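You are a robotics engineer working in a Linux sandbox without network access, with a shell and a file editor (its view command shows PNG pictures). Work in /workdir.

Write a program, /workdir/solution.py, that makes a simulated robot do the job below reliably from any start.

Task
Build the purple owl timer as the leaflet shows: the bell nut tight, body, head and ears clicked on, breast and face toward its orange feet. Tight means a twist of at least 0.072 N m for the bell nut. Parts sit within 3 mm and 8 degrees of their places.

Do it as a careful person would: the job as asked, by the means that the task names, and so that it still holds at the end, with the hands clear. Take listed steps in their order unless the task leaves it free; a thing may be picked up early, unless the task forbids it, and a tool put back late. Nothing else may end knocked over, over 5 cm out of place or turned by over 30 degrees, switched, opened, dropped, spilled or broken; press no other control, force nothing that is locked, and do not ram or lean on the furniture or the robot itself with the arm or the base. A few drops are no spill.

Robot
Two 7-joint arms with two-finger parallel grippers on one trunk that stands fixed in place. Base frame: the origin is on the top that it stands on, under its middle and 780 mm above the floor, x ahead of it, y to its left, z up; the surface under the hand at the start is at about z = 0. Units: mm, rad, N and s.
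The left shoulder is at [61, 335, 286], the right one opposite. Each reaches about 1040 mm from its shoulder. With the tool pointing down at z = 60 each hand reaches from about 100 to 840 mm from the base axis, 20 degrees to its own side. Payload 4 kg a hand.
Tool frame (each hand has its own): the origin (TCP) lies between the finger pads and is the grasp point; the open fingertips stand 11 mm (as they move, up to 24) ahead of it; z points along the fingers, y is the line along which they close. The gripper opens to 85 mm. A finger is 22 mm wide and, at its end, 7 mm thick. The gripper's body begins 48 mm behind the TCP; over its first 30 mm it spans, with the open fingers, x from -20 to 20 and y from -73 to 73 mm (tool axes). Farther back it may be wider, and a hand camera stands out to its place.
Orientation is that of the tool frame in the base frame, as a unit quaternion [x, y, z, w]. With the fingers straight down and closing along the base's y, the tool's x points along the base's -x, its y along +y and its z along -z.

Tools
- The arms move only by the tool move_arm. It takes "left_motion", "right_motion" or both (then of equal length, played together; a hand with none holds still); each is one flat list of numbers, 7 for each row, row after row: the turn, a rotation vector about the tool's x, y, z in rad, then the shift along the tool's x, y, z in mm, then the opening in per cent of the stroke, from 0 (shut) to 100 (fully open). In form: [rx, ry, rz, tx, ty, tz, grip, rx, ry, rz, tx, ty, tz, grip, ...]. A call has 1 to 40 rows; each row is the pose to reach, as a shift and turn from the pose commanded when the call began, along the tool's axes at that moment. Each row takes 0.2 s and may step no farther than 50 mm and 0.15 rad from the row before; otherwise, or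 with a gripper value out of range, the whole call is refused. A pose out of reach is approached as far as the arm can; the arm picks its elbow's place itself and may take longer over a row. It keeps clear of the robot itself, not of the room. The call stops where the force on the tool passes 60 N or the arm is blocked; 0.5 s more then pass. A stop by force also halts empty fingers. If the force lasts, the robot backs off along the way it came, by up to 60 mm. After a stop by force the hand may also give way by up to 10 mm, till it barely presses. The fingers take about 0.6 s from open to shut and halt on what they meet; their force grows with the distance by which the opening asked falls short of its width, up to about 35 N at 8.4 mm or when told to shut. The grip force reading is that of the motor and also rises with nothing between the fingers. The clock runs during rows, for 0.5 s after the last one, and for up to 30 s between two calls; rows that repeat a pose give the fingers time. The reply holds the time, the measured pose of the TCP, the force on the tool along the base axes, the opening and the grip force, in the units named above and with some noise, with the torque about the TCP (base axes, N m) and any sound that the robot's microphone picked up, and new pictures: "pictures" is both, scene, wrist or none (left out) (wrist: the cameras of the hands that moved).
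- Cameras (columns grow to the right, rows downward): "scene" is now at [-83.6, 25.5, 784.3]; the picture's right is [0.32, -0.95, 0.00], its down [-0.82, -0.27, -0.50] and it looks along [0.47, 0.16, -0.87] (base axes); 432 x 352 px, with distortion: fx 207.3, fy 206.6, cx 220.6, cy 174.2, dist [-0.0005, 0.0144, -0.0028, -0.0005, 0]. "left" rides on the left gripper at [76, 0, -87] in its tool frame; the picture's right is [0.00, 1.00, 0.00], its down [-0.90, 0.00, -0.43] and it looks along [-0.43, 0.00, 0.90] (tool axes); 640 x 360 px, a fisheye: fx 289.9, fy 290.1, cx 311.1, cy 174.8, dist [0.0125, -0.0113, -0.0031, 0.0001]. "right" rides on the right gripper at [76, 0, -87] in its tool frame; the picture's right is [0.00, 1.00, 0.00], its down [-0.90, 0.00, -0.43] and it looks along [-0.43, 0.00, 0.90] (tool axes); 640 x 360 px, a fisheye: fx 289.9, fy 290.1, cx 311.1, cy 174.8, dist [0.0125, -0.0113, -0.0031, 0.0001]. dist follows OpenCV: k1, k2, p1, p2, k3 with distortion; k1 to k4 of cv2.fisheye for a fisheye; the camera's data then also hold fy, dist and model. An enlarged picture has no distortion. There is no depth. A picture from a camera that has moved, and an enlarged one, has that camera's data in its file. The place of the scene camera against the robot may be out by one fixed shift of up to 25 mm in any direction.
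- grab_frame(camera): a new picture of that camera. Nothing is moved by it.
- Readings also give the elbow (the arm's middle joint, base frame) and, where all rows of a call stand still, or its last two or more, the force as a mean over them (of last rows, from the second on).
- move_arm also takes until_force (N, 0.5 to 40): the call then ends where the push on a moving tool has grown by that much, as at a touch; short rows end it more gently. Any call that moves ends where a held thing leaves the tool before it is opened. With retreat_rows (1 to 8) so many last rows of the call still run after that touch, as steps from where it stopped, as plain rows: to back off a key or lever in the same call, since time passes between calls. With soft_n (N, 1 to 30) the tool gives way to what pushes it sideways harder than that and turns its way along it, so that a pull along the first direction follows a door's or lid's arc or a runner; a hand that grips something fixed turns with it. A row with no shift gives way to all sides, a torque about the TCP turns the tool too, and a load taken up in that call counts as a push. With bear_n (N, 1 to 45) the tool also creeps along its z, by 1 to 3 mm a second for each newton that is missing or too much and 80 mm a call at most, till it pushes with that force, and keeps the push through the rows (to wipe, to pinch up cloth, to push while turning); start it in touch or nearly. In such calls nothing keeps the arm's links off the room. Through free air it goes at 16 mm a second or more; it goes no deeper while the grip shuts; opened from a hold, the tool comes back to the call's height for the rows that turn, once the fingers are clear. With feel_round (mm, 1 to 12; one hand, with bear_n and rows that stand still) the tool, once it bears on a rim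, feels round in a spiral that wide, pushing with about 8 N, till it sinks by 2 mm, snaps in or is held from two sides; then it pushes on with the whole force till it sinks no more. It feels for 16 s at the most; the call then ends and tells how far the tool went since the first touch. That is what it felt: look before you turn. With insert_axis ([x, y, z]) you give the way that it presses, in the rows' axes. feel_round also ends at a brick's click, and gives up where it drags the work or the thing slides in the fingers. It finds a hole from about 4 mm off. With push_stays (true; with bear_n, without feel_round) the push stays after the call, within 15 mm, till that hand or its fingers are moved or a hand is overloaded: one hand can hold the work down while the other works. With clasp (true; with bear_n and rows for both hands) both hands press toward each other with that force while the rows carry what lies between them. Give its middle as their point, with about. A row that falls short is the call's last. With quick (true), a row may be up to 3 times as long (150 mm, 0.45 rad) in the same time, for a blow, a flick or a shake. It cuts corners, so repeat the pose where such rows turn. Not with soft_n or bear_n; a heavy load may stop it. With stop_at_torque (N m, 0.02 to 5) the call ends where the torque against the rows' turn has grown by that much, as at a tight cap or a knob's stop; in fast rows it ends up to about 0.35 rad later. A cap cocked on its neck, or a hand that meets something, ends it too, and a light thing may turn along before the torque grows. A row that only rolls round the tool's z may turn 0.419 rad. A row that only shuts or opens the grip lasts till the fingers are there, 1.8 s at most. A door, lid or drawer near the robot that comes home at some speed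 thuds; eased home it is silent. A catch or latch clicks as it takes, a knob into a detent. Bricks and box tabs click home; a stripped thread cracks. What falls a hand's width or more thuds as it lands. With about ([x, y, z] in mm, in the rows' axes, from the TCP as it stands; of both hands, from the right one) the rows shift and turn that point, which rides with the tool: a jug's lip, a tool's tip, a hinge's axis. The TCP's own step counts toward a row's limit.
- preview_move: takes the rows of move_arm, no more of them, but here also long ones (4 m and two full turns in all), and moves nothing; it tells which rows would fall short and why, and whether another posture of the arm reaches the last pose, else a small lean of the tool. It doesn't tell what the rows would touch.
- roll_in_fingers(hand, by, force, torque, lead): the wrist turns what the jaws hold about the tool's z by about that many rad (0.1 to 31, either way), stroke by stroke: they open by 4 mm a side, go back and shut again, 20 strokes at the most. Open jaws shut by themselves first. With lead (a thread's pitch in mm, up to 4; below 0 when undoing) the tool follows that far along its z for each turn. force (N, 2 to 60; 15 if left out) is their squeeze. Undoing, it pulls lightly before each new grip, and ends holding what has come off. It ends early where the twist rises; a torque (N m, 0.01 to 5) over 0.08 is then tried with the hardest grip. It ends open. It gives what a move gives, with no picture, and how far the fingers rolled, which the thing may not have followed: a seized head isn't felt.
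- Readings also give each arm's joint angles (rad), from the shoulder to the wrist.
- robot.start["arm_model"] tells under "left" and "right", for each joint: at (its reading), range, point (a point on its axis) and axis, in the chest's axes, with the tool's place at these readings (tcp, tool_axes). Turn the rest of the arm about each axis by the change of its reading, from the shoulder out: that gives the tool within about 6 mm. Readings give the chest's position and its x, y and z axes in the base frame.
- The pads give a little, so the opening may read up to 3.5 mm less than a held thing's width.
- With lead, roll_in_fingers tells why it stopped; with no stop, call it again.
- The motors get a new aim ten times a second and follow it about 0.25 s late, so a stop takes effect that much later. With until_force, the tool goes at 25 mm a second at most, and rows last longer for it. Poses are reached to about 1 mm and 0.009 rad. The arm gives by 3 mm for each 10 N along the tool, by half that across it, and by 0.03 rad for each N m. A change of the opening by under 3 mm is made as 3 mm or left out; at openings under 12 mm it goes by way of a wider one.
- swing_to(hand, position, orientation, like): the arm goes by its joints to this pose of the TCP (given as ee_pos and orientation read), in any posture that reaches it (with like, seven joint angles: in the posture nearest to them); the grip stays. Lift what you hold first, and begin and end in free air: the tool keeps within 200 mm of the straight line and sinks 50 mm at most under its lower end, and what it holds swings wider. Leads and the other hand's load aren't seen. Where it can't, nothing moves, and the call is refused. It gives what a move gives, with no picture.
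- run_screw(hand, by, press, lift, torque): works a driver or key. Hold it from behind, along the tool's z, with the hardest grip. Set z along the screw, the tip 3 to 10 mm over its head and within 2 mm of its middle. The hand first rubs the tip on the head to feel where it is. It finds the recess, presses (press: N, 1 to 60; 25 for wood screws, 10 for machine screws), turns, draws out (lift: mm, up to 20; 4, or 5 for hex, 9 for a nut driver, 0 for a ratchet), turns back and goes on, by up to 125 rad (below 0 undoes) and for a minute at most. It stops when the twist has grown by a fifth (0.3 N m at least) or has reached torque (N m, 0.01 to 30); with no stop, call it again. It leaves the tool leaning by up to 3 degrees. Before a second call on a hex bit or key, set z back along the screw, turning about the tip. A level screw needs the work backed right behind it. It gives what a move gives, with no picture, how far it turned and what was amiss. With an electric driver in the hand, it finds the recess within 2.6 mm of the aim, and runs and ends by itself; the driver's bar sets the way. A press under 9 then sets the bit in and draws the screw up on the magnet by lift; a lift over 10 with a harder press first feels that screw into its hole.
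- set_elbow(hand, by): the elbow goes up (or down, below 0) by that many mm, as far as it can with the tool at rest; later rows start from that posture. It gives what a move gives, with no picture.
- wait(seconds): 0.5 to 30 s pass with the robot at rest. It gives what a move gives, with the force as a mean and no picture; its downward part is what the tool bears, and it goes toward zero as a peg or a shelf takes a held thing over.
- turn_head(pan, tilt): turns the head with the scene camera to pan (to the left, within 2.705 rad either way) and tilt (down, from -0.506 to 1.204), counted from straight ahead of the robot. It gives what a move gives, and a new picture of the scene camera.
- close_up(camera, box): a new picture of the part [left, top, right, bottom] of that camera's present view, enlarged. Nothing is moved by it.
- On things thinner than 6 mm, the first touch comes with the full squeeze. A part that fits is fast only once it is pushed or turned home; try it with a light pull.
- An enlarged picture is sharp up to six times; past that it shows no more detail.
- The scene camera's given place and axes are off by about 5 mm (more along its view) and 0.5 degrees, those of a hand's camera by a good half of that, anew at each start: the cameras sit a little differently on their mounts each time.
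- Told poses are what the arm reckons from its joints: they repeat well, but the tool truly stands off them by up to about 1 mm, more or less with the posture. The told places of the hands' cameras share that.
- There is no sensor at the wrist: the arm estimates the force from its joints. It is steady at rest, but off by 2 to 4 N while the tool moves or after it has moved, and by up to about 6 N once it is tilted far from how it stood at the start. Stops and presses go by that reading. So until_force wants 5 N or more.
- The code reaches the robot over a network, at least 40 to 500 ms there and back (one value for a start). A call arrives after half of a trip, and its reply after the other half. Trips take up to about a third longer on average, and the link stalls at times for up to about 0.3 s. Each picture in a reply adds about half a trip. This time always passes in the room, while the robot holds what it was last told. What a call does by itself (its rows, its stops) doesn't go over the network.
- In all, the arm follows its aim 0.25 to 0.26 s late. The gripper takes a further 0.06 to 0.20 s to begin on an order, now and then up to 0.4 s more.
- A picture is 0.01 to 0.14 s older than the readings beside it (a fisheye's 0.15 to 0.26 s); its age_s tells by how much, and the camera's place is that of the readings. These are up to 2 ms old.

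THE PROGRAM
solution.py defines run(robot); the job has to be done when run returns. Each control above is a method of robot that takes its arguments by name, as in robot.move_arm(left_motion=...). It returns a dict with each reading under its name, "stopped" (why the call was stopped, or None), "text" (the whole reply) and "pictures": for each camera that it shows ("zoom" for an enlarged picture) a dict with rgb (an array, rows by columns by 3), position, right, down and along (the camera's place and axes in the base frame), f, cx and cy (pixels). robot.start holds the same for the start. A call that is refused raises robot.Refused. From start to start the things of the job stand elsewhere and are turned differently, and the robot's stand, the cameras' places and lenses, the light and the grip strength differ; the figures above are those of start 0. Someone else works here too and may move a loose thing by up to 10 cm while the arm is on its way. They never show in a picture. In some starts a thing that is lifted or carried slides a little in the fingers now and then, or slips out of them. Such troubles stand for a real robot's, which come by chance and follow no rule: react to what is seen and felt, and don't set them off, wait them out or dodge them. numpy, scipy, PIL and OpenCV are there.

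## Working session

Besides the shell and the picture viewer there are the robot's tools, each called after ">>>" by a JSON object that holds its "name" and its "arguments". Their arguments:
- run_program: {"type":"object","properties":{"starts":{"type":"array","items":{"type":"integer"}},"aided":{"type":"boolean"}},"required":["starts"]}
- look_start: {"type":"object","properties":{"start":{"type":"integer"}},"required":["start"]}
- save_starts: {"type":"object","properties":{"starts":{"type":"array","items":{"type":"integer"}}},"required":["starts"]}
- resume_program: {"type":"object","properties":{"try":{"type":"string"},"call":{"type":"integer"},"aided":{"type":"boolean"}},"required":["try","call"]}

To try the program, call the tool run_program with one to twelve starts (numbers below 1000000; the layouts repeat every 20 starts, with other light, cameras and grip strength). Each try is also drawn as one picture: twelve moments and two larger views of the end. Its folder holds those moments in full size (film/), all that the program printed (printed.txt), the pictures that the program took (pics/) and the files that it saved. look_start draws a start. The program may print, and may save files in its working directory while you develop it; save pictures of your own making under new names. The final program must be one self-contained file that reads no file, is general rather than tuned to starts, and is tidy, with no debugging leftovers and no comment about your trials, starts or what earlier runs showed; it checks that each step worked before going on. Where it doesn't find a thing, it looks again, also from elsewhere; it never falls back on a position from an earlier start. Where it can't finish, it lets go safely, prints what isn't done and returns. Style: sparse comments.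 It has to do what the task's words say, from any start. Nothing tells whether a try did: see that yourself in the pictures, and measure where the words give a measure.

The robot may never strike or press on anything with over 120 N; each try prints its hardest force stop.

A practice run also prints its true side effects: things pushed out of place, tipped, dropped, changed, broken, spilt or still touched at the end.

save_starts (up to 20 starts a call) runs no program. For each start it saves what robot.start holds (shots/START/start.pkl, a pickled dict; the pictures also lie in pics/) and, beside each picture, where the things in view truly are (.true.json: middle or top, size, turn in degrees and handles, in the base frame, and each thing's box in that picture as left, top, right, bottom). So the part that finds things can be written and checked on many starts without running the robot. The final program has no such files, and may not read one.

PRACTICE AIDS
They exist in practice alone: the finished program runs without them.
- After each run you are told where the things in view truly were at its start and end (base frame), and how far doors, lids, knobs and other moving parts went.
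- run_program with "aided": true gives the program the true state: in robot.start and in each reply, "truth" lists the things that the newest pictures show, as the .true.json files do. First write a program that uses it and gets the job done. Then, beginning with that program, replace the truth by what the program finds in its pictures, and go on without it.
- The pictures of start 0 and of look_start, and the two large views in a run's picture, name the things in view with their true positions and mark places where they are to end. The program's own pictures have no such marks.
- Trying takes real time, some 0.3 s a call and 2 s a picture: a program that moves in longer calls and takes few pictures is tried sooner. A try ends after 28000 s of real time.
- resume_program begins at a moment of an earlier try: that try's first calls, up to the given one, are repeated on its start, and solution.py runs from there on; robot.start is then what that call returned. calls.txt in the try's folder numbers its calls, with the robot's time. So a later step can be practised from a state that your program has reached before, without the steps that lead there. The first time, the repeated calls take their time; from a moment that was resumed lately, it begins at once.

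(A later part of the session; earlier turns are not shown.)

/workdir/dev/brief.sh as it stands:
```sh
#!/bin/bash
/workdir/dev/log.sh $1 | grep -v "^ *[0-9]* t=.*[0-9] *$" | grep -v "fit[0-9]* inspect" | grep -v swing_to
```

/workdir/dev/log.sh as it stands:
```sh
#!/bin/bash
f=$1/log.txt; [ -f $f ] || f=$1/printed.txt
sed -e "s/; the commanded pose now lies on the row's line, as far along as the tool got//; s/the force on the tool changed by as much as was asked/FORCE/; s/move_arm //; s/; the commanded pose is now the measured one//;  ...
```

>>> {"name": "run_program", "arguments": {"starts": [217,219,221,223,225,227,229,230,232,234,236,238]}}

```text
start 217: the program ran to its end; ended at 813 s after 311 calls; force stops 0; side effects: none; picture: runs/023_start217/film.png
truly, at the start (base frame, mm): gold gear middle [195.0, 222.0, 43.0], turned -90.0 degrees; white gear middle [195.0, 277.0, 43.0], turned -90.0 degrees; red gear middle [195.0, 332.0, 43.0], turned -90.0 degrees; spring barrel middle [205.0, 12.0, 43.0], turned -90.0 degrees; gear bridge middle [215.0, -73.0, 42.0], turned -90.0 degrees; timer bell middle [275.0, 247.0, 41.0], turned -90.0 degrees; owl wing middle [385.0, -93.0, 59.0], turned -90.0 degrees; owl wing middle [385.0, -33.0, 59.0], turned -90.0 degrees; bell nut middle [275.0, 327.0, 42.0], turned -90.0 degrees; owl body middle [375.0, 297.0, 66.0], turned -90.0 degrees; owl head middle [376.0, 176.0, 58.0], turned -90.0 degrees; ear tuft middle [305.0, -43.0, 46.0], turned -90.0 degrees; ear tuft middle [305.0, -95.0, 46.0], turned -90.0 degrees; salt spout flap middle [471.0, -221.0, 137.0], turned to -0.0 degrees (shut 0.0, open 55.0); timer base middle [339.0, 62.0, 66.0], turned -90.0 degrees; owl leaflet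 middle [558.0, 80.0, 133.0], turned -91.0 degrees
truly, at the end (base frame, mm): gold gear middle [360.0, 45.0, 64.0], turned -84.0 degrees; white gear middle [369.0, 62.0, 64.0], turned -109.0 degrees; red gear middle [364.0, 77.0, 64.0], turned -100.0 degrees; spring barrel middle [345.0, 61.0, 64.0], turned -88.0 degrees; gear bridge middle [356.0, 61.0, 77.0], turned -91.0 degrees; timer bell middle [345.0, 61.0, 81.0], turned -91.0 degrees; owl wing middle [345.0, 104.0, 91.0], turned -91.0 degrees; owl wing middle [344.0, 15.0, 91.0], turned -91.0 degrees; bell nut middle [345.0, 62.0, 91.0], turned -106.0 degrees; owl body middle [345.0, 62.0, 82.0], turned -91.0 degrees; owl head middle [341.0, 62.0, 128.0], turned -91.0 degrees; ear tuft middle [345.0, 48.0, 154.0], turned -89.0 degrees; ear tuft middle [345.0, 75.0, 154.0], turned -116.0 degrees; pepper mill head middle [508.0, -490.0, 160.0], turned to 0.0 degrees (shut 0.0, open 360.0); salt spout flap middle [471.0, -221.0, 137.0], turned to -0.0 degrees (shut 0.0, open 55.0); butter wrapper middle [330.0, -461.0, 31.0], its own corners [[318.0, -440.0, 30.0], [309.0, -473.0, 31.0], [341.0, -482.0, 31.0], [350.0, -449.0, 30.0]], 100% lying open
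truly, parts that move: salt spout flap turns from 0 (shut) to 55 (open) degrees: -0 at the start, -0 to -0 on the way, -0 at the end; pepper mill head turns from 0 (shut) to 360 (open) degrees: 0 at the start, 0 to 0 on the way, 0 at the end
The owl timer is built.
cpu 139.229848259

start 219: the program ran to its end; ended at 1119 s after 476 calls; force stops 0; side effects: none; picture: runs/023_start219/film.png
truly, at the start (base frame, mm): gold gear middle [195.0, 272.0, 43.0], turned -90.0 degrees; white gear middle [195.0, 327.0, 43.0], turned -90.0 degrees; red gear middle [195.0, 382.0, 43.0], turned -90.0 degrees; spring barrel middle [205.0, 62.0, 43.0], turned -90.0 degrees; gear bridge middle [216.0, -23.0, 42.0], turned -90.0 degrees; timer bell middle [275.0, 297.0, 41.0], turned -90.0 degrees; owl wing middle [385.0, -43.0, 59.0], turned -90.0 degrees; owl wing middle [385.0, 17.0, 59.0], turned -90.0 degrees; bell nut middle [275.0, 377.0, 42.0], turned -90.0 degrees; owl body middle [375.0, 347.0, 66.0], turned -90.0 degrees; owl head middle [376.0, 226.0, 58.0], turned -90.0 degrees; ear tuft middle [305.0, 7.0, 46.0], turned -90.0 degrees; ear tuft middle [305.0, -45.0, 46.0], turned -90.0 degrees; salt spout flap middle [471.0, -171.0, 137.0], turned to -0.0 degrees (shut 0.0, open 55.0); timer base middle [339.0, 112.0, 66.0], turned -90.0 degrees; salt canister middle [486.0, -168.0, 68.0], turned -43.0 degrees
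truly, at the end (base frame, mm): gold gear middle [360.0, 96.0, 64.0], turned -81.0 degrees; white gear middle [368.0, 112.0, 64.0], turned -112.0 degrees; red gear middle [363.0, 128.0, 64.0], turned -98.0 degrees; spring barrel middle [345.0, 112.0, 64.0], turned -87.0 degrees; gear bridge middle [355.0, 112.0, 77.0], turned -90.0 degrees; timer bell middle [345.0, 112.0, 81.0], turned -90.0 degrees; owl wing middle [354.0, 84.0, 101.0], turned -90.0 degrees; owl wing middle [356.0, 171.0, 83.0], turned -90.0 degrees; bell nut middle [344.0, 112.0, 91.0], turned -116.0 degrees; owl body middle [353.0, 124.0, 83.0], turned -91.0 degrees; owl head middle [357.0, 133.0, 129.0], turned -91.0 degrees; ear tuft middle [365.0, 151.0, 150.0], turned -91.0 degrees; ear tuft middle [285.0, 195.0, 46.0], turned -95.0 degrees; pepper mill head middle [508.0, -440.0, 160.0], turned to 0.0 degrees (shut 0.0, open 360.0); butter wrapper middle [330.0, -411.0, 31.0], its own corners [[318.0, -390.0, 30.0], [309.0, -423.0, 31.0], [341.0, -432.0, 31.0], [350.0, -399.0, 30.0]], 100% lying open; serving spoon middle [272.0, -582.0, 65.0], turned -134.0 degrees
truly, parts that move: salt spout flap turns from 0 (shut) to 55 (open) degrees: -0 at the start, -0 to -0 on the way, -0 at the end; pepper mill head turns from 0 (shut) to 360 (open) degrees: 0 at the start, 0 to 0 on the way, 0 at the end
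Fitting the ear: it does not click.
Fitting the ear: the head is not where it was.
Fitting the ear: it does not click.
Fitting the ear: it does not click.
Fitting the ear: it does not click.
Not fitted: ear
cpu 224.931069168

start 221: the program ran to its end; ended at 1169 s after 511 calls; force stops 0; side effects: owl base tipped; picture: runs/023_start221/film.png
truly, at the start (base frame, mm): gold gear middle [195.0, 322.0, 43.0], turned -90.0 degrees; white gear middle [195.0, 377.0, 43.0], turned -90.0 degrees; red gear middle [195.0, 432.0, 43.0], turned -90.0 degrees; spring barrel middle [205.0, 112.0, 43.0], turned -90.0 degrees; gear bridge middle [216.0, 27.0, 42.0], turned -90.0 degrees; timer bell middle [275.0, 347.0, 41.0], turned -90.0 degrees; owl wing middle [385.0, 7.0, 59.0], turned -90.0 degrees; owl wing middle [385.0, 67.0, 59.0], turned -90.0 degrees; bell nut middle [275.0, 427.0, 42.0], turned -90.0 degrees; owl body middle [375.0, 397.0, 66.0], turned -90.0 degrees; owl head middle [376.0, 276.0, 58.0], turned -90.0 degrees; ear tuft middle [305.0, 57.0, 46.0], turned -90.0 degrees; ear tuft middle [305.0, 5.0, 46.0], turned -90.0 degrees; salt spout flap middle [471.0, -121.0, 137.0], turned to -0.0 degrees (shut 0.0, open 55.0); timer base middle [339.0, 162.0, 66.0], turned -90.0 degrees; owl leaflet middle [556.0, 192.0, 133.0], turned -92.0 degrees
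truly, at the end (base frame, mm): gold gear middle [394.0, 104.0, 63.0], turned 171.0 degrees; white gear middle [410.0, 103.0, 51.0], turned 165.0 degrees; red gear middle [425.0, 100.0, 53.0], turned 172.0 degrees; spring barrel middle [413.0, 100.0, 74.0], turned 171.0 degrees; gear bridge middle [409.0, 89.0, 63.0], turned 171.0 degrees; timer bell middle [411.0, 84.0, 73.0], turned 176.0 degrees; owl wing middle [363.0, 78.0, 77.0], turned 165.0 degrees; owl wing middle [443.0, 122.0, 3.0], turned 125.0 degrees; bell nut middle [409.0, 74.0, 72.0], turned 173.0 degrees; owl body middle [410.0, 83.0, 73.0], turned 172.0 degrees; owl head middle [404.0, 37.0, 72.0], turned 172.0 degrees; ear tuft middle [305.0, 57.0, 46.0], turned -90.0 degrees; ear tuft middle [287.0, 246.0, 46.0], turned -95.0 degrees; pepper mill head middle [508.0, -390.0, 160.0], turned to 0.0 degrees (shut 0.0, open 360.0); serving spoon middle [272.0, -532.0, 65.0], turned -134.0 degrees; potato piece middle [357.0, -484.0, 34.0], turned -87.0 degrees
truly, parts that move: salt spout flap turns from 0 (shut) to 55 (open) degrees: -0 at the start, -0 to -0 on the way, -0 at the end; pepper mill head turns from 0 (shut) to 360 (open) degrees: 0 at the start, 0 to 0 on the way, 0 at the end
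Fitting the white gear: it is not where it was.
Fitting the ear: the head is not where it was.
Fitting the ear: the head is not where it was.
Fitting the ear: it does not click.
Fitting the ear: it does not click.
Fitting the ear: it does not click.
Fitting the ear: it does not click.
Not fitted: ear, ear
cpu 223.888490583

start 223: the program ran to its end; ended at 766 s after 312 calls; force stops 0; side effects: none; picture: runs/023_start223/film.png
truly, at the start (base frame, mm): gold gear middle [245.0, 222.0, 43.0], turned -90.0 degrees; white gear middle [245.0, 277.0, 43.0], turned -90.0 degrees; red gear middle [245.0, 332.0, 43.0], turned -90.0 degrees; spring barrel middle [255.0, 12.0, 43.0], turned -90.0 degrees; gear bridge middle [266.0, -73.0, 42.0], turned -90.0 degrees; timer bell middle [325.0, 247.0, 41.0], turned -90.0 degrees; owl wing middle [435.0, -93.0, 59.0], turned -90.0 degrees; owl wing middle [435.0, -33.0, 59.0], turned -90.0 degrees; bell nut middle [325.0, 327.0, 42.0], turned -90.0 degrees; owl body middle [425.0, 297.0, 66.0], turned -90.0 degrees; owl head middle [426.0, 176.0, 58.0], turned -90.0 degrees; ear tuft middle [355.0, -43.0, 46.0], turned -90.0 degrees; ear tuft middle [355.0, -95.0, 46.0], turned -90.0 degrees; salt spout flap middle [521.0, -220.0, 137.0], turned to -0.0 degrees (shut 0.0, open 55.0); timer base middle [389.0, 62.0, 66.0], turned -90.0 degrees; measuring jug middle [346.0, -234.0, 53.0], turned -65.0 degrees
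truly, at the end (base frame, mm): gold gear middle [409.0, 46.0, 64.0], turned -82.0 degrees; white gear middle [417.0, 63.0, 64.0], turned -86.0 degrees; red gear middle [412.0, 78.0, 64.0], turned -99.0 degrees; spring barrel middle [394.0, 62.0, 64.0], turned -87.0 degrees; gear bridge middle [404.0, 62.0, 77.0], turned -91.0 degrees; timer bell middle [394.0, 62.0, 81.0], turned -91.0 degrees; owl wing middle [393.0, 18.0, 91.0], turned -90.0 degrees; owl wing middle [394.0, 107.0, 91.0], turned -91.0 degrees; bell nut middle [394.0, 62.0, 91.0], turned -106.0 degrees; owl body middle [394.0, 62.0, 82.0], turned -91.0 degrees; owl head middle [390.0, 62.0, 128.0], turned -91.0 degrees; ear tuft middle [394.0, 76.0, 154.0], turned -91.0 degrees; ear tuft middle [393.0, 49.0, 154.0], turned -91.0 degrees; pepper mill head middle [558.0, -490.0, 160.0], turned to 0.0 degrees (shut 0.0, open 360.0); butter wrapper middle [380.0, -461.0, 31.0], its own corners [[368.0, -440.0, 30.0], [359.0, -473.0, 31.0], [391.0, -482.0, 31.0], [400.0, -449.0, 30.0]], 100% lying open; small glass bowl middle [381.0, -459.0, 21.0], turned -90.0 degrees
truly, parts that move: salt spout flap turns from 0 (shut) to 55 (open) degrees: -0 at the start, -0 to -0 on the way, -0 at the end; pepper mill head turns from 0 (shut) to 360 (open) degrees: 0 at the start, 0 to 0 on the way, 0 at the end
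The owl timer is built.
cpu 142.035206443

start 225: the program ran to its end; ended at 840 s after 353 calls; force stops 0; side effects: none; picture: runs/023_start225/film.png
truly, at the start (base frame, mm): gold gear middle [245.0, 222.0, 43.0], turned -90.0 degrees; white gear middle [245.0, 277.0, 43.0], turned -90.0 degrees; red gear middle [245.0, 332.0, 43.0], turned -90.0 degrees; spring barrel middle [255.0, 12.0, 43.0], turned -90.0 degrees; gear bridge middle [265.0, -74.0, 42.0], turned -90.0 degrees; timer bell middle [325.0, 247.0, 41.0], turned -90.0 degrees; owl wing middle [435.0, -93.0, 59.0], turned -90.0 degrees; owl wing middle [435.0, -33.0, 59.0], turned -90.0 degrees; bell nut middle [325.0, 327.0, 42.0], turned -90.0 degrees; owl body middle [425.0, 297.0, 66.0], turned -90.0 degrees; owl head middle [426.0, 176.0, 58.0], turned -90.0 degrees; ear tuft middle [355.0, -43.0, 46.0], turned -90.0 degrees; ear tuft middle [355.0, -95.0, 46.0], turned -90.0 degrees; salt spout flap middle [521.0, -221.0, 137.0], turned to -0.0 degrees (shut 0.0, open 55.0); salt canister middle [536.0, -218.0, 68.0], turned -43.0 degrees; timer base middle [389.0, 62.0, 66.0], turned -90.0 degrees
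truly, at the end (base frame, mm): gold gear middle [409.0, 45.0, 64.0], turned -84.0 degrees; white gear middle [418.0, 62.0, 64.0], turned -77.0 degrees; red gear middle [413.0, 78.0, 64.0], turned -98.0 degrees; spring barrel middle [394.0, 62.0, 64.0], turned -95.0 degrees; gear bridge middle [405.0, 61.0, 77.0], turned -90.0 degrees; timer bell middle [394.0, 62.0, 81.0], turned -84.0 degrees; owl wing middle [393.0, 18.0, 91.0], turned -91.0 degrees; owl wing middle [394.0, 107.0, 91.0], turned -91.0 degrees; bell nut middle [394.0, 62.0, 91.0], turned -110.0 degrees; owl body middle [394.0, 62.0, 82.0], turned -91.0 degrees; owl head middle [390.0, 62.0, 128.0], turned -91.0 degrees; ear tuft middle [394.0, 48.0, 154.0], turned -87.0 degrees; ear tuft middle [394.0, 75.0, 154.0], turned -91.0 degrees; pepper mill head middle [558.0, -490.0, 160.0], turned to 0.0 degrees (shut 0.0, open 360.0); butter wrapper middle [380.0, -461.0, 31.0], its own corners [[368.0, -440.0, 30.0], [359.0, -473.0, 31.0], [391.0, -482.0, 31.0], [400.0, -449.0, 30.0]], 100% lying open; small glass bowl middle [381.0, -459.0, 21.0], turned -90.0 degrees
truly, parts that move: salt spout flap turns from 0 (shut) to 55 (open) degrees: -0 at the start, -0 to -0 on the way, -0 at the end; pepper mill head turns from 0 (shut) to 360 (open) degrees: 0 at the start, 0 to 0 on the way, 0 at the end
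Fitting the spring barrel: the fingers missed it.
The owl timer is built.
cpu 152.253768767

start 227: the program ran to its end; ended at 865 s after 345 calls; force stops 0; side effects: none; picture: runs/023_start227/film.png
truly, at the start (base frame, mm): gold gear middle [195.0, 222.0, 43.0], turned -90.0 degrees; white gear middle [195.0, 277.0, 43.0], turned -90.0 degrees; red gear middle [195.0, 332.0, 43.0], turned -90.0 degrees; spring barrel middle [205.0, 12.0, 43.0], turned -90.0 degrees; gear bridge middle [216.0, -73.0, 42.0], turned -90.0 degrees; timer bell middle [275.0, 247.0, 41.0], turned -90.0 degrees; owl wing middle [385.0, -93.0, 59.0], turned -90.0 degrees; owl wing middle [385.0, -33.0, 59.0], turned -90.0 degrees; bell nut middle [275.0, 327.0, 42.0], turned -90.0 degrees; owl body middle [375.0, 297.0, 66.0], turned -90.0 degrees; owl head middle [376.0, 176.0, 58.0], turned -90.0 degrees; ear tuft middle [305.0, -43.0, 46.0], turned -90.0 degrees; ear tuft middle [305.0, -95.0, 46.0], turned -90.0 degrees; salt spout flap middle [471.0, -220.0, 137.0], turned to -0.0 degrees (shut 0.0, open 55.0); owl leaflet middle [563.0, 143.0, 133.0], turned -94.0 degrees; timer base middle [339.0, 62.0, 66.0], turned -90.0 degrees
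truly, at the end (base frame, mm): gold gear middle [360.0, 46.0, 64.0], turned -84.0 degrees; white gear middle [368.0, 62.0, 64.0], turned -117.0 degrees; red gear middle [363.0, 78.0, 64.0], turned -97.0 degrees; spring barrel middle [345.0, 62.0, 64.0], turned -86.0 degrees; gear bridge middle [355.0, 62.0, 77.0], turned -91.0 degrees; timer bell middle [345.0, 63.0, 81.0], turned -89.0 degrees; owl wing middle [345.0, 107.0, 91.0], turned -91.0 degrees; owl wing middle [344.0, 18.0, 91.0], turned -91.0 degrees; bell nut middle [344.0, 63.0, 91.0], turned -131.0 degrees; owl body middle [344.0, 63.0, 82.0], turned -91.0 degrees; owl head middle [340.0, 63.0, 128.0], turned -91.0 degrees; ear tuft middle [344.0, 49.0, 154.0], turned -88.0 degrees; ear tuft middle [345.0, 76.0, 154.0], turned -91.0 degrees; pepper mill head middle [508.0, -490.0, 160.0], turned to 0.0 degrees (shut 0.0, open 360.0); salt spout flap middle [471.0, -220.0, 137.0], turned to -0.0 degrees (shut 0.0, open 55.0); butter wrapper middle [330.0, -461.0, 31.0], its own corners [[318.0, -440.0, 30.0], [309.0, -473.0, 31.0], [341.0, -482.0, 31.0], [350.0, -449.0, 30.0]], 100% lying open
truly, parts that move: salt spout flap turns from 0 (shut) to 55 (open) degrees: -0 at the start, -0 to -0 on the way, -0 at the end; pepper mill head turns from 0 (shut) to 360 (open) degrees: 0 at the start, 0 to 0 on the way, 0 at the end
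Fitting the ear: it is not where it was.
The owl timer is built.
cpu 164.753482509

start 229: the program ran to its end; ended at 935 s after 362 calls; force stops 0; side effects: none; picture: runs/023_start229/film.png
truly, at the start (base frame, mm): gold gear middle [195.0, 222.0, 43.0], turned -90.0 degrees; white gear middle [195.0, 277.0, 43.0], turned -90.0 degrees; red gear middle [195.0, 332.0, 43.0], turned -90.0 degrees; spring barrel middle [205.0, 12.0, 43.0], turned -90.0 degrees; gear bridge middle [216.0, -73.0, 42.0], turned -90.0 degrees; timer bell middle [275.0, 247.0, 41.0], turned -90.0 degrees; owl wing middle [385.0, -93.0, 59.0], turned -90.0 degrees; owl wing middle [385.0, -33.0, 59.0], turned -90.0 degrees; bell nut middle [275.0, 327.0, 42.0], turned -90.0 degrees; owl body middle [375.0, 297.0, 66.0], turned -90.0 degrees; owl head middle [376.0, 176.0, 58.0], turned -90.0 degrees; ear tuft middle [305.0, -43.0, 46.0], turned -90.0 degrees; ear tuft middle [305.0, -95.0, 46.0], turned -90.0 degrees; salt spout flap middle [471.0, -220.0, 137.0], turned to -0.0 degrees (shut 0.0, open 55.0); salt canister middle [486.0, -218.0, 68.0], turned -43.0 degrees; tub lid middle [406.0, -294.0, 52.0], turned -104.0 degrees
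truly, at the end (base frame, mm): gold gear middle [359.0, 45.0, 64.0], turned -83.0 degrees; white gear middle [367.0, 62.0, 64.0], turned -115.0 degrees; red gear middle [363.0, 78.0, 64.0], turned -98.0 degrees; spring barrel middle [344.0, 62.0, 64.0], turned -86.0 degrees; gear bridge middle [354.0, 61.0, 77.0], turned -89.0 degrees; timer bell middle [344.0, 62.0, 81.0], turned -90.0 degrees; owl wing middle [344.0, 107.0, 91.0], turned -89.0 degrees; owl wing middle [344.0, 18.0, 91.0], turned -90.0 degrees; bell nut middle [344.0, 62.0, 91.0], turned -113.0 degrees; owl body middle [344.0, 62.0, 82.0], turned -90.0 degrees; owl head middle [340.0, 62.0, 128.0], turned -90.0 degrees; ear tuft middle [344.0, 49.0, 154.0], turned -40.0 degrees; ear tuft middle [344.0, 76.0, 154.0], turned -90.0 degrees; pepper mill head middle [508.0, -490.0, 160.0], turned to 0.0 degrees (shut 0.0, open 360.0); salt spout flap middle [471.0, -220.0, 137.0], turned to -0.0 degrees (shut 0.0, open 55.0); butter wrapper middle [330.0, -461.0, 31.0], its own corners [[318.0, -440.0, 30.0], [309.0, -473.0, 31.0], [341.0, -482.0, 31.0], [350.0, -449.0, 30.0]], 100% lying open
truly, parts that move: salt spout flap turns from 0 (shut) to 55 (open) degrees: -0 at the start, -0 to -0 on the way, -0 at the end; pepper mill head turns from 0 (shut) to 360 (open) degrees: 0 at the start, 0 to 0 on the way, 0 at the end
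Fitting the ear: it slipped out of the fingers.
The owl timer is built.
cpu 160.853390372

start 230: the program ran to its end; ended at 741 s after 311 calls; force stops 0; side effects: none; picture: runs/023_start230/film.png
truly, at the start (base frame, mm): gold gear middle [195.0, 222.0, 43.0], turned -90.0 degrees; white gear middle [195.0, 277.0, 43.0], turned -90.0 degrees; red gear middle [195.0, 332.0, 43.0], turned -90.0 degrees; spring barrel middle [205.0, 12.0, 43.0], turned -90.0 degrees; gear bridge middle [215.0, -73.0, 42.0], turned -90.0 degrees; timer bell middle [275.0, 247.0, 41.0], turned -90.0 degrees; owl wing middle [385.0, -93.0, 59.0], turned -90.0 degrees; owl wing middle [385.0, -33.0, 59.0], turned -90.0 degrees; bell nut middle [275.0, 327.0, 42.0], turned -90.0 degrees; owl body middle [375.0, 297.0, 66.0], turned -90.0 degrees; owl head middle [376.0, 176.0, 58.0], turned -90.0 degrees; ear tuft middle [305.0, -43.0, 46.0], turned -90.0 degrees; ear tuft middle [305.0, -95.0, 46.0], turned -90.0 degrees; salt spout flap middle [471.0, -221.0, 137.0], turned to -0.0 degrees (shut 0.0, open 55.0); timer base middle [339.0, 62.0, 66.0], turned -90.0 degrees; owl leaflet middle [558.0, 169.0, 133.0], turned -89.0 degrees
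truly, at the end (base frame, mm): gold gear middle [359.0, 46.0, 64.0], turned -84.0 degrees; white gear middle [367.0, 62.0, 64.0], turned -113.0 degrees; red gear middle [362.0, 78.0, 64.0], turned -95.0 degrees; spring barrel middle [344.0, 62.0, 64.0], turned -88.0 degrees; gear bridge middle [354.0, 62.0, 77.0], turned -90.0 degrees; timer bell middle [343.0, 62.0, 81.0], turned -90.0 degrees; owl wing middle [343.0, 107.0, 91.0], turned -91.0 degrees; owl wing middle [342.0, 18.0, 91.0], turned -91.0 degrees; bell nut middle [343.0, 63.0, 91.0], turned -115.0 degrees; owl body middle [343.0, 63.0, 82.0], turned -91.0 degrees; owl head middle [339.0, 63.0, 128.0], turned -91.0 degrees; ear tuft middle [343.0, 49.0, 154.0], turned -89.0 degrees; ear tuft middle [343.0, 76.0, 154.0], turned -90.0 degrees; pepper mill head middle [508.0, -490.0, 160.0], turned to 0.0 degrees (shut 0.0, open 360.0); salt spout flap middle [471.0, -221.0, 137.0], turned to -0.0 degrees (shut 0.0, open 55.0); butter wrapper middle [330.0, -461.0, 31.0], its own corners [[318.0, -440.0, 30.0], [309.0, -473.0, 31.0], [341.0, -482.0, 31.0], [350.0, -449.0, 30.0]], 100% lying open
truly, parts that move: salt spout flap turns from 0 (shut) to 55 (open) degrees: -0 at the start, -0 to -0 on the way, -0 at the end; pepper mill head turns from 0 (shut) to 360 (open) degrees: 0 at the start, 0 to 0 on the way, 0 at the end
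The owl timer is built.
cpu 136.050968864

start 232: the program ran to its end; ended at 742 s after 311 calls; force stops 0; side effects: none; picture: runs/023_start232/film.png
truly, at the start (base frame, mm): gold gear middle [245.0, 272.0, 43.0], turned -90.0 degrees; white gear middle [245.0, 327.0, 43.0], turned -90.0 degrees; red gear middle [245.0, 382.0, 43.0], turned -90.0 degrees; spring barrel middle [255.0, 62.0, 43.0], turned -90.0 degrees; gear bridge middle [266.0, -24.0, 42.0], turned -90.0 degrees; timer bell middle [325.0, 297.0, 41.0], turned -90.0 degrees; owl wing middle [435.0, -43.0, 59.0], turned -90.0 degrees; owl wing middle [435.0, 17.0, 59.0], turned -90.0 degrees; bell nut middle [325.0, 377.0, 42.0], turned -90.0 degrees; owl body middle [425.0, 347.0, 66.0], turned -90.0 degrees; owl head middle [426.0, 226.0, 58.0], turned -90.0 degrees; ear tuft middle [355.0, 7.0, 46.0], turned -90.0 degrees; ear tuft middle [355.0, -45.0, 46.0], turned -90.0 degrees; salt spout flap middle [521.0, -171.0, 137.0], turned to -0.0 degrees (shut 0.0, open 55.0); timer base middle [389.0, 112.0, 66.0], turned -90.0 degrees; maple block middle [345.0, 172.0, 23.0], turned -90.0 degrees
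truly, at the end (base frame, mm): gold gear middle [409.0, 94.0, 64.0], turned -84.0 degrees; white gear middle [418.0, 112.0, 64.0], turned -113.0 degrees; red gear middle [413.0, 127.0, 64.0], turned -95.0 degrees; spring barrel middle [394.0, 112.0, 64.0], turned -86.0 degrees; gear bridge middle [405.0, 111.0, 77.0], turned -91.0 degrees; timer bell middle [394.0, 112.0, 81.0], turned -90.0 degrees; owl wing middle [393.0, 67.0, 91.0], turned -90.0 degrees; owl wing middle [394.0, 156.0, 91.0], turned -90.0 degrees; bell nut middle [394.0, 112.0, 91.0], turned -109.0 degrees; owl body middle [394.0, 112.0, 82.0], turned -90.0 degrees; owl head middle [390.0, 112.0, 128.0], turned -90.0 degrees; ear tuft middle [394.0, 125.0, 154.0], turned -91.0 degrees; ear tuft middle [394.0, 98.0, 154.0], turned -90.0 degrees; pepper mill head middle [558.0, -440.0, 160.0], turned to 0.0 degrees (shut 0.0, open 360.0); serving spoon middle [322.0, -582.0, 65.0], turned -134.0 degrees; butter wrapper middle [380.0, -411.0, 31.0], its own corners [[368.0, -390.0, 30.0], [359.0, -423.0, 31.0], [391.0, -432.0, 31.0], [400.0, -399.0, 30.0]], 100% lying open
truly, parts that move: salt spout flap turns from 0 (shut) to 55 (open) degrees: -0 at the start, -0 to -0 on the way, -0 at the end; pepper mill head turns from 0 (shut) to 360 (open) degrees: 0 at the start, 0 to 0 on the way, 0 at the end
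The owl timer is built.
cpu 140.264216614

start 234: the program ran to its end; ended at 733 s after 314 calls; force stops 0; side effects: none; picture: runs/023_start234/film.png
truly, at the start (base frame, mm): gold gear middle [245.0, 322.0, 43.0], turned -90.0 degrees; white gear middle [245.0, 377.0, 43.0], turned -90.0 degrees; red gear middle [245.0, 432.0, 43.0], turned -90.0 degrees; spring barrel middle [255.0, 112.0, 43.0], turned -90.0 degrees; gear bridge middle [266.0, 26.0, 42.0], turned -90.0 degrees; timer bell middle [325.0, 347.0, 41.0], turned -90.0 degrees; owl wing middle [435.0, 7.0, 59.0], turned -90.0 degrees; owl wing middle [435.0, 67.0, 59.0], turned -90.0 degrees; bell nut middle [325.0, 427.0, 42.0], turned -90.0 degrees; owl body middle [425.0, 397.0, 66.0], turned -90.0 degrees; owl head middle [426.0, 276.0, 58.0], turned -90.0 degrees; ear tuft middle [355.0, 57.0, 46.0], turned -90.0 degrees; ear tuft middle [355.0, 5.0, 46.0], turned -90.0 degrees; salt spout flap middle [521.0, -121.0, 137.0], turned to -0.0 degrees (shut 0.0, open 55.0); measuring jug middle [346.0, -134.0, 53.0], turned -65.0 degrees; salt canister middle [536.0, -118.0, 68.0], turned -43.0 degrees
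truly, at the end (base frame, mm): gold gear middle [409.0, 146.0, 64.0], turned -81.0 degrees; white gear middle [418.0, 163.0, 64.0], turned -95.0 degrees; red gear middle [413.0, 178.0, 64.0], turned 6.0 degrees; spring barrel middle [394.0, 162.0, 64.0], turned -86.0 degrees; gear bridge middle [405.0, 162.0, 77.0], turned -90.0 degrees; timer bell middle [394.0, 163.0, 81.0], turned -91.0 degrees; owl wing middle [394.0, 118.0, 91.0], turned -90.0 degrees; owl wing middle [394.0, 207.0, 91.0], turned -90.0 degrees; bell nut middle [394.0, 162.0, 91.0], turned -106.0 degrees; owl body middle [394.0, 162.0, 82.0], turned -90.0 degrees; owl head middle [390.0, 162.0, 128.0], turned -90.0 degrees; ear tuft middle [394.0, 149.0, 154.0], turned -88.0 degrees; ear tuft middle [394.0, 176.0, 154.0], turned -91.0 degrees; pepper mill head middle [558.0, -390.0, 160.0], turned to 0.0 degrees (shut 0.0, open 360.0); serving spoon middle [322.0, -532.0, 65.0], turned -134.0 degrees; butter wrapper middle [380.0, -361.0, 31.0], its own corners [[368.0, -340.0, 30.0], [359.0, -373.0, 31.0], [391.0, -382.0, 31.0], [400.0, -349.0, 30.0]], 100% lying open
truly, parts that move: salt spout flap turns from 0 (shut) to 55 (open) degrees: -0 at the start, -0 to -0 on the way, -0 at the end; pepper mill head turns from 0 (shut) to 360 (open) degrees: 0 at the start, 0 to 0 on the way, 0 at the end
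The owl timer is built.
cpu 125.575540977

start 236: the program ran to its end; ended at 788 s after 325 calls; force stops 0; side effects: none; picture: runs/023_start236/film.png
truly, at the start (base frame, mm): gold gear middle [195.0, 222.0, 43.0], turned -90.0 degrees; white gear middle [195.0, 277.0, 43.0], turned -90.0 degrees; red gear middle [195.0, 332.0, 43.0], turned -90.0 degrees; spring barrel middle [205.0, 12.0, 43.0], turned -90.0 degrees; gear bridge middle [215.0, -73.0, 42.0], turned -90.0 degrees; timer bell middle [275.0, 247.0, 41.0], turned -90.0 degrees; owl wing middle [385.0, -93.0, 59.0], turned -90.0 degrees; owl wing middle [385.0, -33.0, 59.0], turned -90.0 degrees; bell nut middle [275.0, 327.0, 42.0], turned -90.0 degrees; owl body middle [375.0, 297.0, 66.0], turned -90.0 degrees; owl head middle [376.0, 176.0, 58.0], turned -90.0 degrees; ear tuft middle [305.0, -43.0, 46.0], turned -90.0 degrees; ear tuft middle [305.0, -95.0, 46.0], turned -90.0 degrees; salt spout flap middle [471.0, -221.0, 137.0], turned to -0.0 degrees (shut 0.0, open 55.0); timer base middle [339.0, 62.0, 66.0], turned -90.0 degrees; owl leaflet middle [569.0, 86.0, 133.0], turned -83.0 degrees
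truly, at the end (base frame, mm): gold gear middle [358.0, 46.0, 64.0], turned -80.0 degrees; white gear middle [367.0, 63.0, 64.0], turned -116.0 degrees; red gear middle [361.0, 79.0, 64.0], turned -99.0 degrees; spring barrel middle [343.0, 63.0, 64.0], turned -86.0 degrees; gear bridge middle [354.0, 63.0, 77.0], turned -90.0 degrees; timer bell middle [343.0, 63.0, 81.0], turned -90.0 degrees; owl wing middle [344.0, 107.0, 91.0], turned -90.0 degrees; owl wing middle [342.0, 18.0, 91.0], turned -91.0 degrees; bell nut middle [343.0, 63.0, 91.0], turned -111.0 degrees; owl body middle [343.0, 63.0, 82.0], turned -90.0 degrees; owl head middle [339.0, 62.0, 128.0], turned -82.0 degrees; ear tuft middle [345.0, 49.0, 154.0], turned -87.0 degrees; ear tuft middle [341.0, 76.0, 154.0], turned -90.0 degrees; pepper mill head middle [508.0, -490.0, 160.0], turned to 0.0 degrees (shut 0.0, open 360.0); salt spout flap middle [471.0, -221.0, 137.0], turned to -0.0 degrees (shut 0.0, open 55.0); butter wrapper middle [330.0, -461.0, 31.0], its own corners [[318.0, -440.0, 30.0], [309.0, -473.0, 31.0], [341.0, -482.0, 31.0], [350.0, -449.0, 30.0]], 100% lying open
truly, parts that move: salt spout flap turns from 0 (shut) to 55 (open) degrees: -0 at the start, -0 to -0 on the way, -0 at the end; pepper mill head turns from 0 (shut) to 360 (open) degrees: 0 at the start, 0 to 0 on the way, 0 at the end
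The owl timer is built.
cpu 134.225018564

start 238: the program ran to its end; ended at 772 s after 312 calls; force stops 0; side effects: none; picture: runs/023_start238/film.png
truly, at the start (base frame, mm): gold gear middle [195.0, 222.0, 43.0], turned -90.0 degrees; white gear middle [195.0, 277.0, 43.0], turned -90.0 degrees; red gear middle [195.0, 332.0, 43.0], turned -90.0 degrees; spring barrel middle [205.0, 12.0, 43.0], turned -90.0 degrees; gear bridge middle [216.0, -73.0, 42.0], turned -90.0 degrees; timer bell middle [275.0, 247.0, 41.0], turned -90.0 degrees; owl wing middle [385.0, -93.0, 59.0], turned -90.0 degrees; owl wing middle [385.0, -33.0, 59.0], turned -90.0 degrees; bell nut middle [275.0, 327.0, 42.0], turned -90.0 degrees; owl body middle [375.0, 297.0, 66.0], turned -90.0 degrees; owl head middle [376.0, 176.0, 58.0], turned -90.0 degrees; ear tuft middle [305.0, -43.0, 46.0], turned -90.0 degrees; ear tuft middle [305.0, -95.0, 46.0], turned -90.0 degrees; salt spout flap middle [471.0, -220.0, 137.0], turned to -0.0 degrees (shut 0.0, open 55.0); salt canister middle [486.0, -218.0, 68.0], turned -43.0 degrees; tub lid middle [406.0, -294.0, 52.0], turned -104.0 degrees
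truly, at the end (base frame, mm): gold gear middle [358.0, 46.0, 64.0], turned -83.0 degrees; white gear middle [367.0, 63.0, 64.0], turned -114.0 degrees; red gear middle [362.0, 79.0, 64.0], turned -96.0 degrees; spring barrel middle [343.0, 63.0, 64.0], turned -86.0 degrees; gear bridge middle [354.0, 63.0, 77.0], turned -90.0 degrees; timer bell middle [343.0, 63.0, 81.0], turned -90.0 degrees; owl wing middle [343.0, 107.0, 91.0], turned -90.0 degrees; owl wing middle [343.0, 18.0, 91.0], turned -90.0 degrees; bell nut middle [343.0, 63.0, 91.0], turned -111.0 degrees; owl body middle [343.0, 63.0, 82.0], turned -90.0 degrees; owl head middle [339.0, 63.0, 128.0], turned -90.0 degrees; ear tuft middle [343.0, 49.0, 154.0], turned -87.0 degrees; ear tuft middle [343.0, 76.0, 154.0], turned -91.0 degrees; pepper mill head middle [508.0, -490.0, 160.0], turned to 0.0 degrees (shut 0.0, open 360.0); salt spout flap middle [471.0, -220.0, 137.0], turned to -0.0 degrees (shut 0.0, open 55.0); butter wrapper middle [330.0, -461.0, 31.0], its own corners [[318.0, -440.0, 30.0], [309.0, -473.0, 31.0], [341.0, -482.0, 31.0], [350.0, -449.0, 30.0]], 100% lying open
truly, parts that move: salt spout flap turns from 0 (shut) to 55 (open) degrees: -0 at the start, -0 to -0 on the way, -0 at the end; pepper mill head turns from 0 (shut) to 360 (open) degrees: 0 at the start, 0 to 0 on the way, 0 at the end
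The owl timer is built.
cpu 141.641399715
```

```bash
cd /workdir; dev/brief.sh runs/023_start219 | grep -n "plan head" ; dev/brief.sh runs/023_start219 | awk '/plan body/{p=1} p' | cut -c1-230 | head -120
```

```text
175:[268] plan head 5.0 left [380.36 226.04  67.96  -3.15   0.  ] [344.57 111.81 137.96  -3.14   0.  ] 0 (56, (16.0), (0.0), 0, 4) (0.2s)
[208] plan body 2.2 left [345.25 378.95 108.37  -4.02   0.  ] [344.7  111.71 124.37  -3.99   0.  ] 0 (54, (56.0), (0.0), 0, 4) (1.3s)
      fit038 measure 0.70 [345.4 378.5  36.1] yaw -1.7 lean 0.0 moved [ 0.1 -0.4  0. ]
[210] measure body True [345.4 378.5  36.1] yaw -1.7 lean 0.0  (0.5s)
[213] pick 
[213] in_hand body gain 0 off [] thinks [345.2 378.4  36.1] yaw -1.7 lean 0.0  (0.5s)
      fit039 measure 0.62 [344.4 111.7  36.1] yaw 0.9 lean 0.0 moved [-0.3  0.   0. ]
[215] measure base True [344.4 111.7  36.1] yaw 0.9 lean 0.0 
[215] in_hand body gain 0 off [] thinks [313.4 147.3 117. ] yaw -0.7 lean 0.4  (0.2s)
    218 t=590.8 l [344.1, 111.0, 126.2] F [-0.9, -0.6, 0.7] w 54.4 {'stopped': "stopped in row 23 (left hand): FORCE"} 
[219] insert body left [-0.3 -0.4  1. ] (0.3s)
    220 t=595.3 l [344.9, 110.7, 121.3] F [-0.5, 0.1, 1.4] w 54.7 {'stopped': "stopped in row 13 (left hand): FORCE", 'heard': 'snap'} 
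      fit040 measure 0.54 [344.5 112.1  36.1] yaw 0.9 lean 0.0 moved [0.1 0.4 0. ]
[224] measure base True [344.5 112.1  36.1] yaw 0.9 lean 0.0  (0.2s)
      fit041 sits 0.62 [344.6 111.6  52.5] yaw 0.7 lean 0.1 moved [ 0.1 -0.5  0.3]
[225] sits body True  (0.4s)
[226] plan wing 6.2 left [386.72  16.67  94.43  -3.13   0.  ] [343.76 156.68 126.43  -3.13   0.  ] 0 (6, (38.0), (0.0), 0, 4) (0.1s)
      fit042 measure 0.58 [386.1  16.8  36.1] yaw -0.4 lean 0.0 moved [-0.7  0.1  0. ]
[228] measure wing True [386.1  16.8  36.1] yaw -0.4 lean 0.0  (0.8s)
[231] pick 
[231] in_hand wing gain 0 off [] thinks [386.1  16.4  36.1] yaw -0.4 lean 0.0  (0.8s)
      fit043 measure 0.64 [344.6 111.8  52.1] yaw 0.7 lean 0.0 moved [ 0.1 -0.3  0. ]
[233] measure body True [344.6 111.8  52.1] yaw 0.7 lean 0.0 
[233] in_hand wing gain 0 off [] thinks [309.3 156.1 120.3] yaw 0.6 lean 0.3  (0.2s)
    236 t=620.8 l [344.7, 155.9, 126.5] F [0.3, -1.3, 0.6] w 6.1 {'stopped': "stopped in row 18 (left hand): FORCE"} 
[236] insert wing left [ 0.1 -0.5  0.2] (0.3s)
      fit044 measure 0.65 [344.6 111.6  52.1] yaw 0.2 lean 0.0 moved [ 0.1 -0.2  0. ]
[240] measure body True [344.6 111.6  52.1] yaw 0.2 lean 0.0  (0.2s)
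      fit045 sits 0.63 [344.8 156.   68. ] yaw 0.1 lean 0.3 moved [ 0.3 -0.2 -0.1]
[241] sits wing True  (0.4s)
[242] plan wing 6.1 left [386.59 -43.67  94.43  -3.16   0.  ] [344.81  66.98 126.43  -3.14   0.  ] 0 (6, (38.0), (0.0), 0, 4) (0.2s)
      fit046 measure 0.58 [385.9 -42.8  36.1] yaw 0.6 lean 0.0 moved [-0.7  0.8  0. ]
[245] measure wing True [385.9 -42.8  36.1] yaw 0.6 lean 0.0  (0.8s)
[248] pick 
[248] in_hand wing gain 0 off [] thinks [385.9 -42.5  36.1] yaw 0.6 lean 0.0  (0.9s)
      fit047 measure 0.61 [344.7 111.8  52.1] yaw 0.5 lean 0.0 moved [0.1 0.2 0. ]
[250] measure body True [344.7 111.8  52.1] yaw 0.5 lean 0.0 
[250] in_hand wing gain 0 off [] thinks [310.5  67.4 119.7] yaw 0.2 lean 0.4  (0.2s)
[253] insert wing left [-0.1 -0.2 -0.2] (0.2s)
      fit048 measure 0.64 [344.6 111.8  52.1] yaw 0.3 lean 0.0 moved [-0.2 -0.   0. ]
[257] measure body True [344.6 111.8  52.1] yaw 0.3 lean 0.0  (0.2s)
      fit049 sits 0.66 [344.9  67.2  68.1] yaw 0.7 lean 0.4 moved [ 0.1  0.  -0. ]
[258] sits wing True  (0.3s)
[264] inspect head 0.51 [380.4 226.   36.1] yaw -0.2 lean 0.0  (4.6s)
[264] find head True [380.4 226.   36.1] yaw -0.2 lean 0.0  (4.6s)
      vote 1.00
[267] face head [380.4 226.   36.1] yaw -0.2 lean 0.0  (0.1s)
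[268] plan head 5.0 left [380.36 226.04  67.96  -3.15   0.  ] [344.57 111.81 137.96  -3.14   0.  ] 0 (56, (16.0), (0.0), 0, 4) (0.2s)
      fit052 measure 0.56 [380.4 226.1  36.1] yaw -0.0 lean 0.0 moved [0.  0.1 0. ]
[271] measure head True [380.4 226.1  36.1] yaw -0.0 lean 0.0  (0.4s)
[274] pick 
[274] in_hand head gain 0 off [] thinks [380.4 226.   36.1] yaw -0.0 lean 0.0  (0.5s)
      fit053 measure 0.52 [344.4 111.9  52.1] yaw 0.2 lean 0.0 moved [-0.2  0.1  0. ]
[276] measure body True [344.4 111.9  52.1] yaw 0.2 lean 0.0 
[276] in_hand head gain 0 off [] thinks [304.5 111.4 132.4] yaw 0.5 lean 0.1  (0.2s)
    279 t=686.4 l [343.9, 111.6, 138.2] F [0.4, -0.7, -0.5] w 56.0 {'stopped': "stopped in row 8 (left hand): FORCE"} 
[280] insert head left [ 0.1 -0.3  0.9] (0.3s)
    281 t=690.5 l [344.1, 111.9, 137.1] F [-0.8, 0.3, 0.7] w 56.0 {'stopped': "stopped in row 11 (left hand): FORCE", 'heard': 'snap'} 
      fit054 measure 0.57 [344.2 112.   52.1] yaw 0.3 lean 0.0 moved [-0.2  0.1  0. ]
[285] measure body True [344.2 112.   52.1] yaw 0.3 lean 0.0  (0.2s)
      fit055 sits 0.52 [345.6 111.9 107.7] yaw 0.3 lean 0.9 moved [ 1.4 -0.1  1.5]
[286] sits head True  (0.5s)
[287] plan ear 5.9 left [306.59   6.73  61.98  -3.14   0.  ] [344.16 125.51 169.98  -3.14   0.  ] 0 (13.8, (5.5), (0.0), 0, 4) (4.8s)
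      fit056 measure 0.59 [305.3   6.9  36.1] yaw -0.0 lean 0.0 moved [-1.3  0.2  0. ]
[290] measure ear True [305.3   6.9  36.1] yaw -0.0 lean 0.0  (0.2s)
[293] pick 
[293] in_hand ear gain 0 off [] thinks [305.3   6.1  36.1] yaw 0.0 lean 0.0  (0.2s)
      fit057 measure 0.49 [344.1 112.  106.1] yaw 0.9 lean 0.0 moved [-0.1  0.   0. ]
[295] measure head True [344.1 112.  106.1] yaw 0.9 lean 0.0 
[295] in_hand ear gain 0 off [] thinks [312.  124.1 169.6] yaw 0.3 lean 0.2  (0.2s)
    298 t=720.6 l [343.7, 124.9, 171.3] F [-1.2, -0.1, 0.0] w 14.1 {'stopped': "stopped in row 8 (left hand): FORCE"} 
[299] insert ear left [ 0.5 -0.6  1.2] (0.3s)
    300 t=724.3 l [343.9, 125.6, 170.1] F [-2.0, 0.1, 0.8] w 14.1 {'stopped': "stopped in row 9 (left hand): FORCE", 'heard': 'snap'} 
      fit058 measure 0.50 [343.6 112.8 106.1] yaw 0.7 lean 0.0 moved [-0.5  0.8  0. ]
[304] measure head True [343.6 112.8 106.1] yaw 0.7 lean 0.0  (0.2s)
      fit059 sits 0.63 [344.1 126.2 145.9] yaw 0.7 lean 0.4 moved [ 0.6 -0.1  1.8]
[305] sits ear True  (0.3s)
[306] plan ear 6.7 left [306.13 -45.36  61.98  -2.3    0.  ] [343.79  99.32 169.98  -2.29   0.  ] 0 (13.8, (5.5), (0.0), 0, 4) (4.5s)
      fit060 measure 0.56 [305.5 -45.3  36.1] yaw -0.0 lean 0.0 moved [-0.6  0.1  0. ]
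[309] measure ear True [305.5 -45.3  36.1] yaw -0.0 lean 0.0  (0.2s)
[312] pick 
[312] in_hand ear gain 0 off [] thinks [305.8 -45.6  36.1] yaw -0.0 lean 0.0  (0.2s)
      fit061 measure 0.52 [343.5 112.6 106.1] yaw 0.8 lean 0.0 moved [-0.2 -0.2  0. ]
[314] measure head True [343.5 112.6 106.1] yaw 0.8 lean 0.0 
[314] in_hand ear gain 0 off [] thinks [323.1  74.6 170. ] yaw 0.9 lean 0.3  (0.2s)
    317 t=754.7 l [343.7, 98.8, 170.6] F [-1.2, 0.0, 0.4] w 13.4 {'stopped': "stopped in row 8 (left hand): FORCE"} 
[318] insert ear left [ 0.1 -0.6  1.3] (0.3s)
    319 t=758.5 l [344.6, 98.0, 170.6] F [-0.9, -0.5, 3.1] w 13.4 {'stopped': "stopped in row 10 (left hand): FORCE", 'heard': 'snap, pop'} 
Fitting the ear: it does not click.
    322 t=766.4 l [283.4, 196.9, 94.8] F [-1.1, 0.0, -0.9] w 13.4 {'heard': 'pop'} 
    324 t=769.1 l [285.8, 195.8, 77.6] F [-0.6, -0.6, -0.1] w 13.4 {'stopped': "stopped in row 2 (left hand): FORCE"} 
[337] inspect head 0.40 [353.8 134.7 149. ] yaw 112.1 lean 171.4  (16.8s)
[337] find_owl [343.5 112.6  36.1] yaw 0.8 lean 0.0 (16.8s)
[343] inspect ear 0.58 [285.6 195.9  36.1] yaw -0.0 lean 0.0  (0.8s)
[343] find ear True [285.6 195.9  36.1] yaw -0.0 lean 0.0  (0.8s)
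[344] plan ear 6.2 left [285.57 195.89  61.98  -2.3    0.  ] [343.66  99.13 169.98  -2.29   0.  ] 0 (13.8, (5.5), (0.0), 0, 4) (5.0s)
      fit066 measure 0.59 [285.7 195.6  36.1] yaw -0.0 lean 0.0 moved [ 0.2 -0.3  0. ]
[347] measure ear True [285.7 195.6  36.1] yaw -0.0 lean 0.0  (0.2s)
[350] pick 
[350] in_hand ear gain 0 off [] thinks [286.2 195.2  36.1] yaw -0.0 lean 0.0  (0.2s)
      fit067 measure 0.06 [345.6 115.9 106.1] yaw 0.6 lean 0.0 moved [2.1 3.3 0. ]
[352] measure head False [343.5 112.6 106.1] yaw 0.8 lean 0.0 
[352] in_hand ear gain 0 off [] thinks [323.1  75.  170.6] yaw 1.0 lean 0.4  (0.2s)
Fitting the ear: the head is not where it was.
    354 t=847.8 l [286.7, 194.1, 61.6] F [0.9, -0.3, -0.6] w 13.1 {'stopped': "stopped in row 8 (left hand): FORCE"} 
[367] inspect head 0.39 [356.8 133.1 147.5] yaw 70.7 lean 168.8  (12.9s)
[367] find_owl [343.5 112.6  36.1] yaw 0.8 lean 0.0 (12.9s)
[373] inspect ear 0.56 [286.6 193.7  36.1] yaw 1.0 lean 0.0  (0.9s)
[373] find ear True [286.6 193.7  36.1] yaw 1.0 lean 0.0  (0.9s)
[374] plan ear 6.1 left [286.64 193.68  61.98  -2.29   0.  ] [343.66  99.13 169.98  -2.29   0.  ] 0 (13.8, (5.5), (0.0), 0, 4) (4.7s)
      fit072 measure 0.60 [286.6 193.6  36.1] yaw 1.0 lean 0.0 moved [-0.  -0.1  0. ]
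[377] measure ear True [286.6 193.6  36.1] yaw 1.0 lean 0.0  (0.2s)
[380] pick 
[380] in_hand ear gain 0 off [] thinks [286.2 193.9  36.1] yaw 1.0 lean 0.0  (0.2s)
      fit073 measure 0.07 [346.6 114.7 106.1] yaw -0.1 lean 0.0 moved [3.2 2.1 0. ]
[382] measure head False [343.5 112.6 106.1] yaw 0.8 lean 0.0 
[382] in_hand ear gain 0 off [] thinks [321.7  75.1 169.9] yaw 0.8 lean 0.1  (0.2s)
    385 t=918.0 l [344.2, 100.3, 172.1] F [-1.1, -0.9, -0.4] w 13.1 {'stopped': "stopped in row 8 (left hand): FORCE"} 
    386 t=919.3 l [344.5, 100.2, 172.1] F [-1.2, -1.2, -0.2] w 13.1 {'stopped': "stopped in row 3 (left hand): FORCE"} 
[386] insert ear left [0.3 0.4 2.7] (0.3s)
    387 t=921.8 l [345.2, 100.0, 171.8] F [-0.8, -1.0, 0.8] w 13.1 {'stopped': "stopped in row 9 (left hand): FORCE"} 
```

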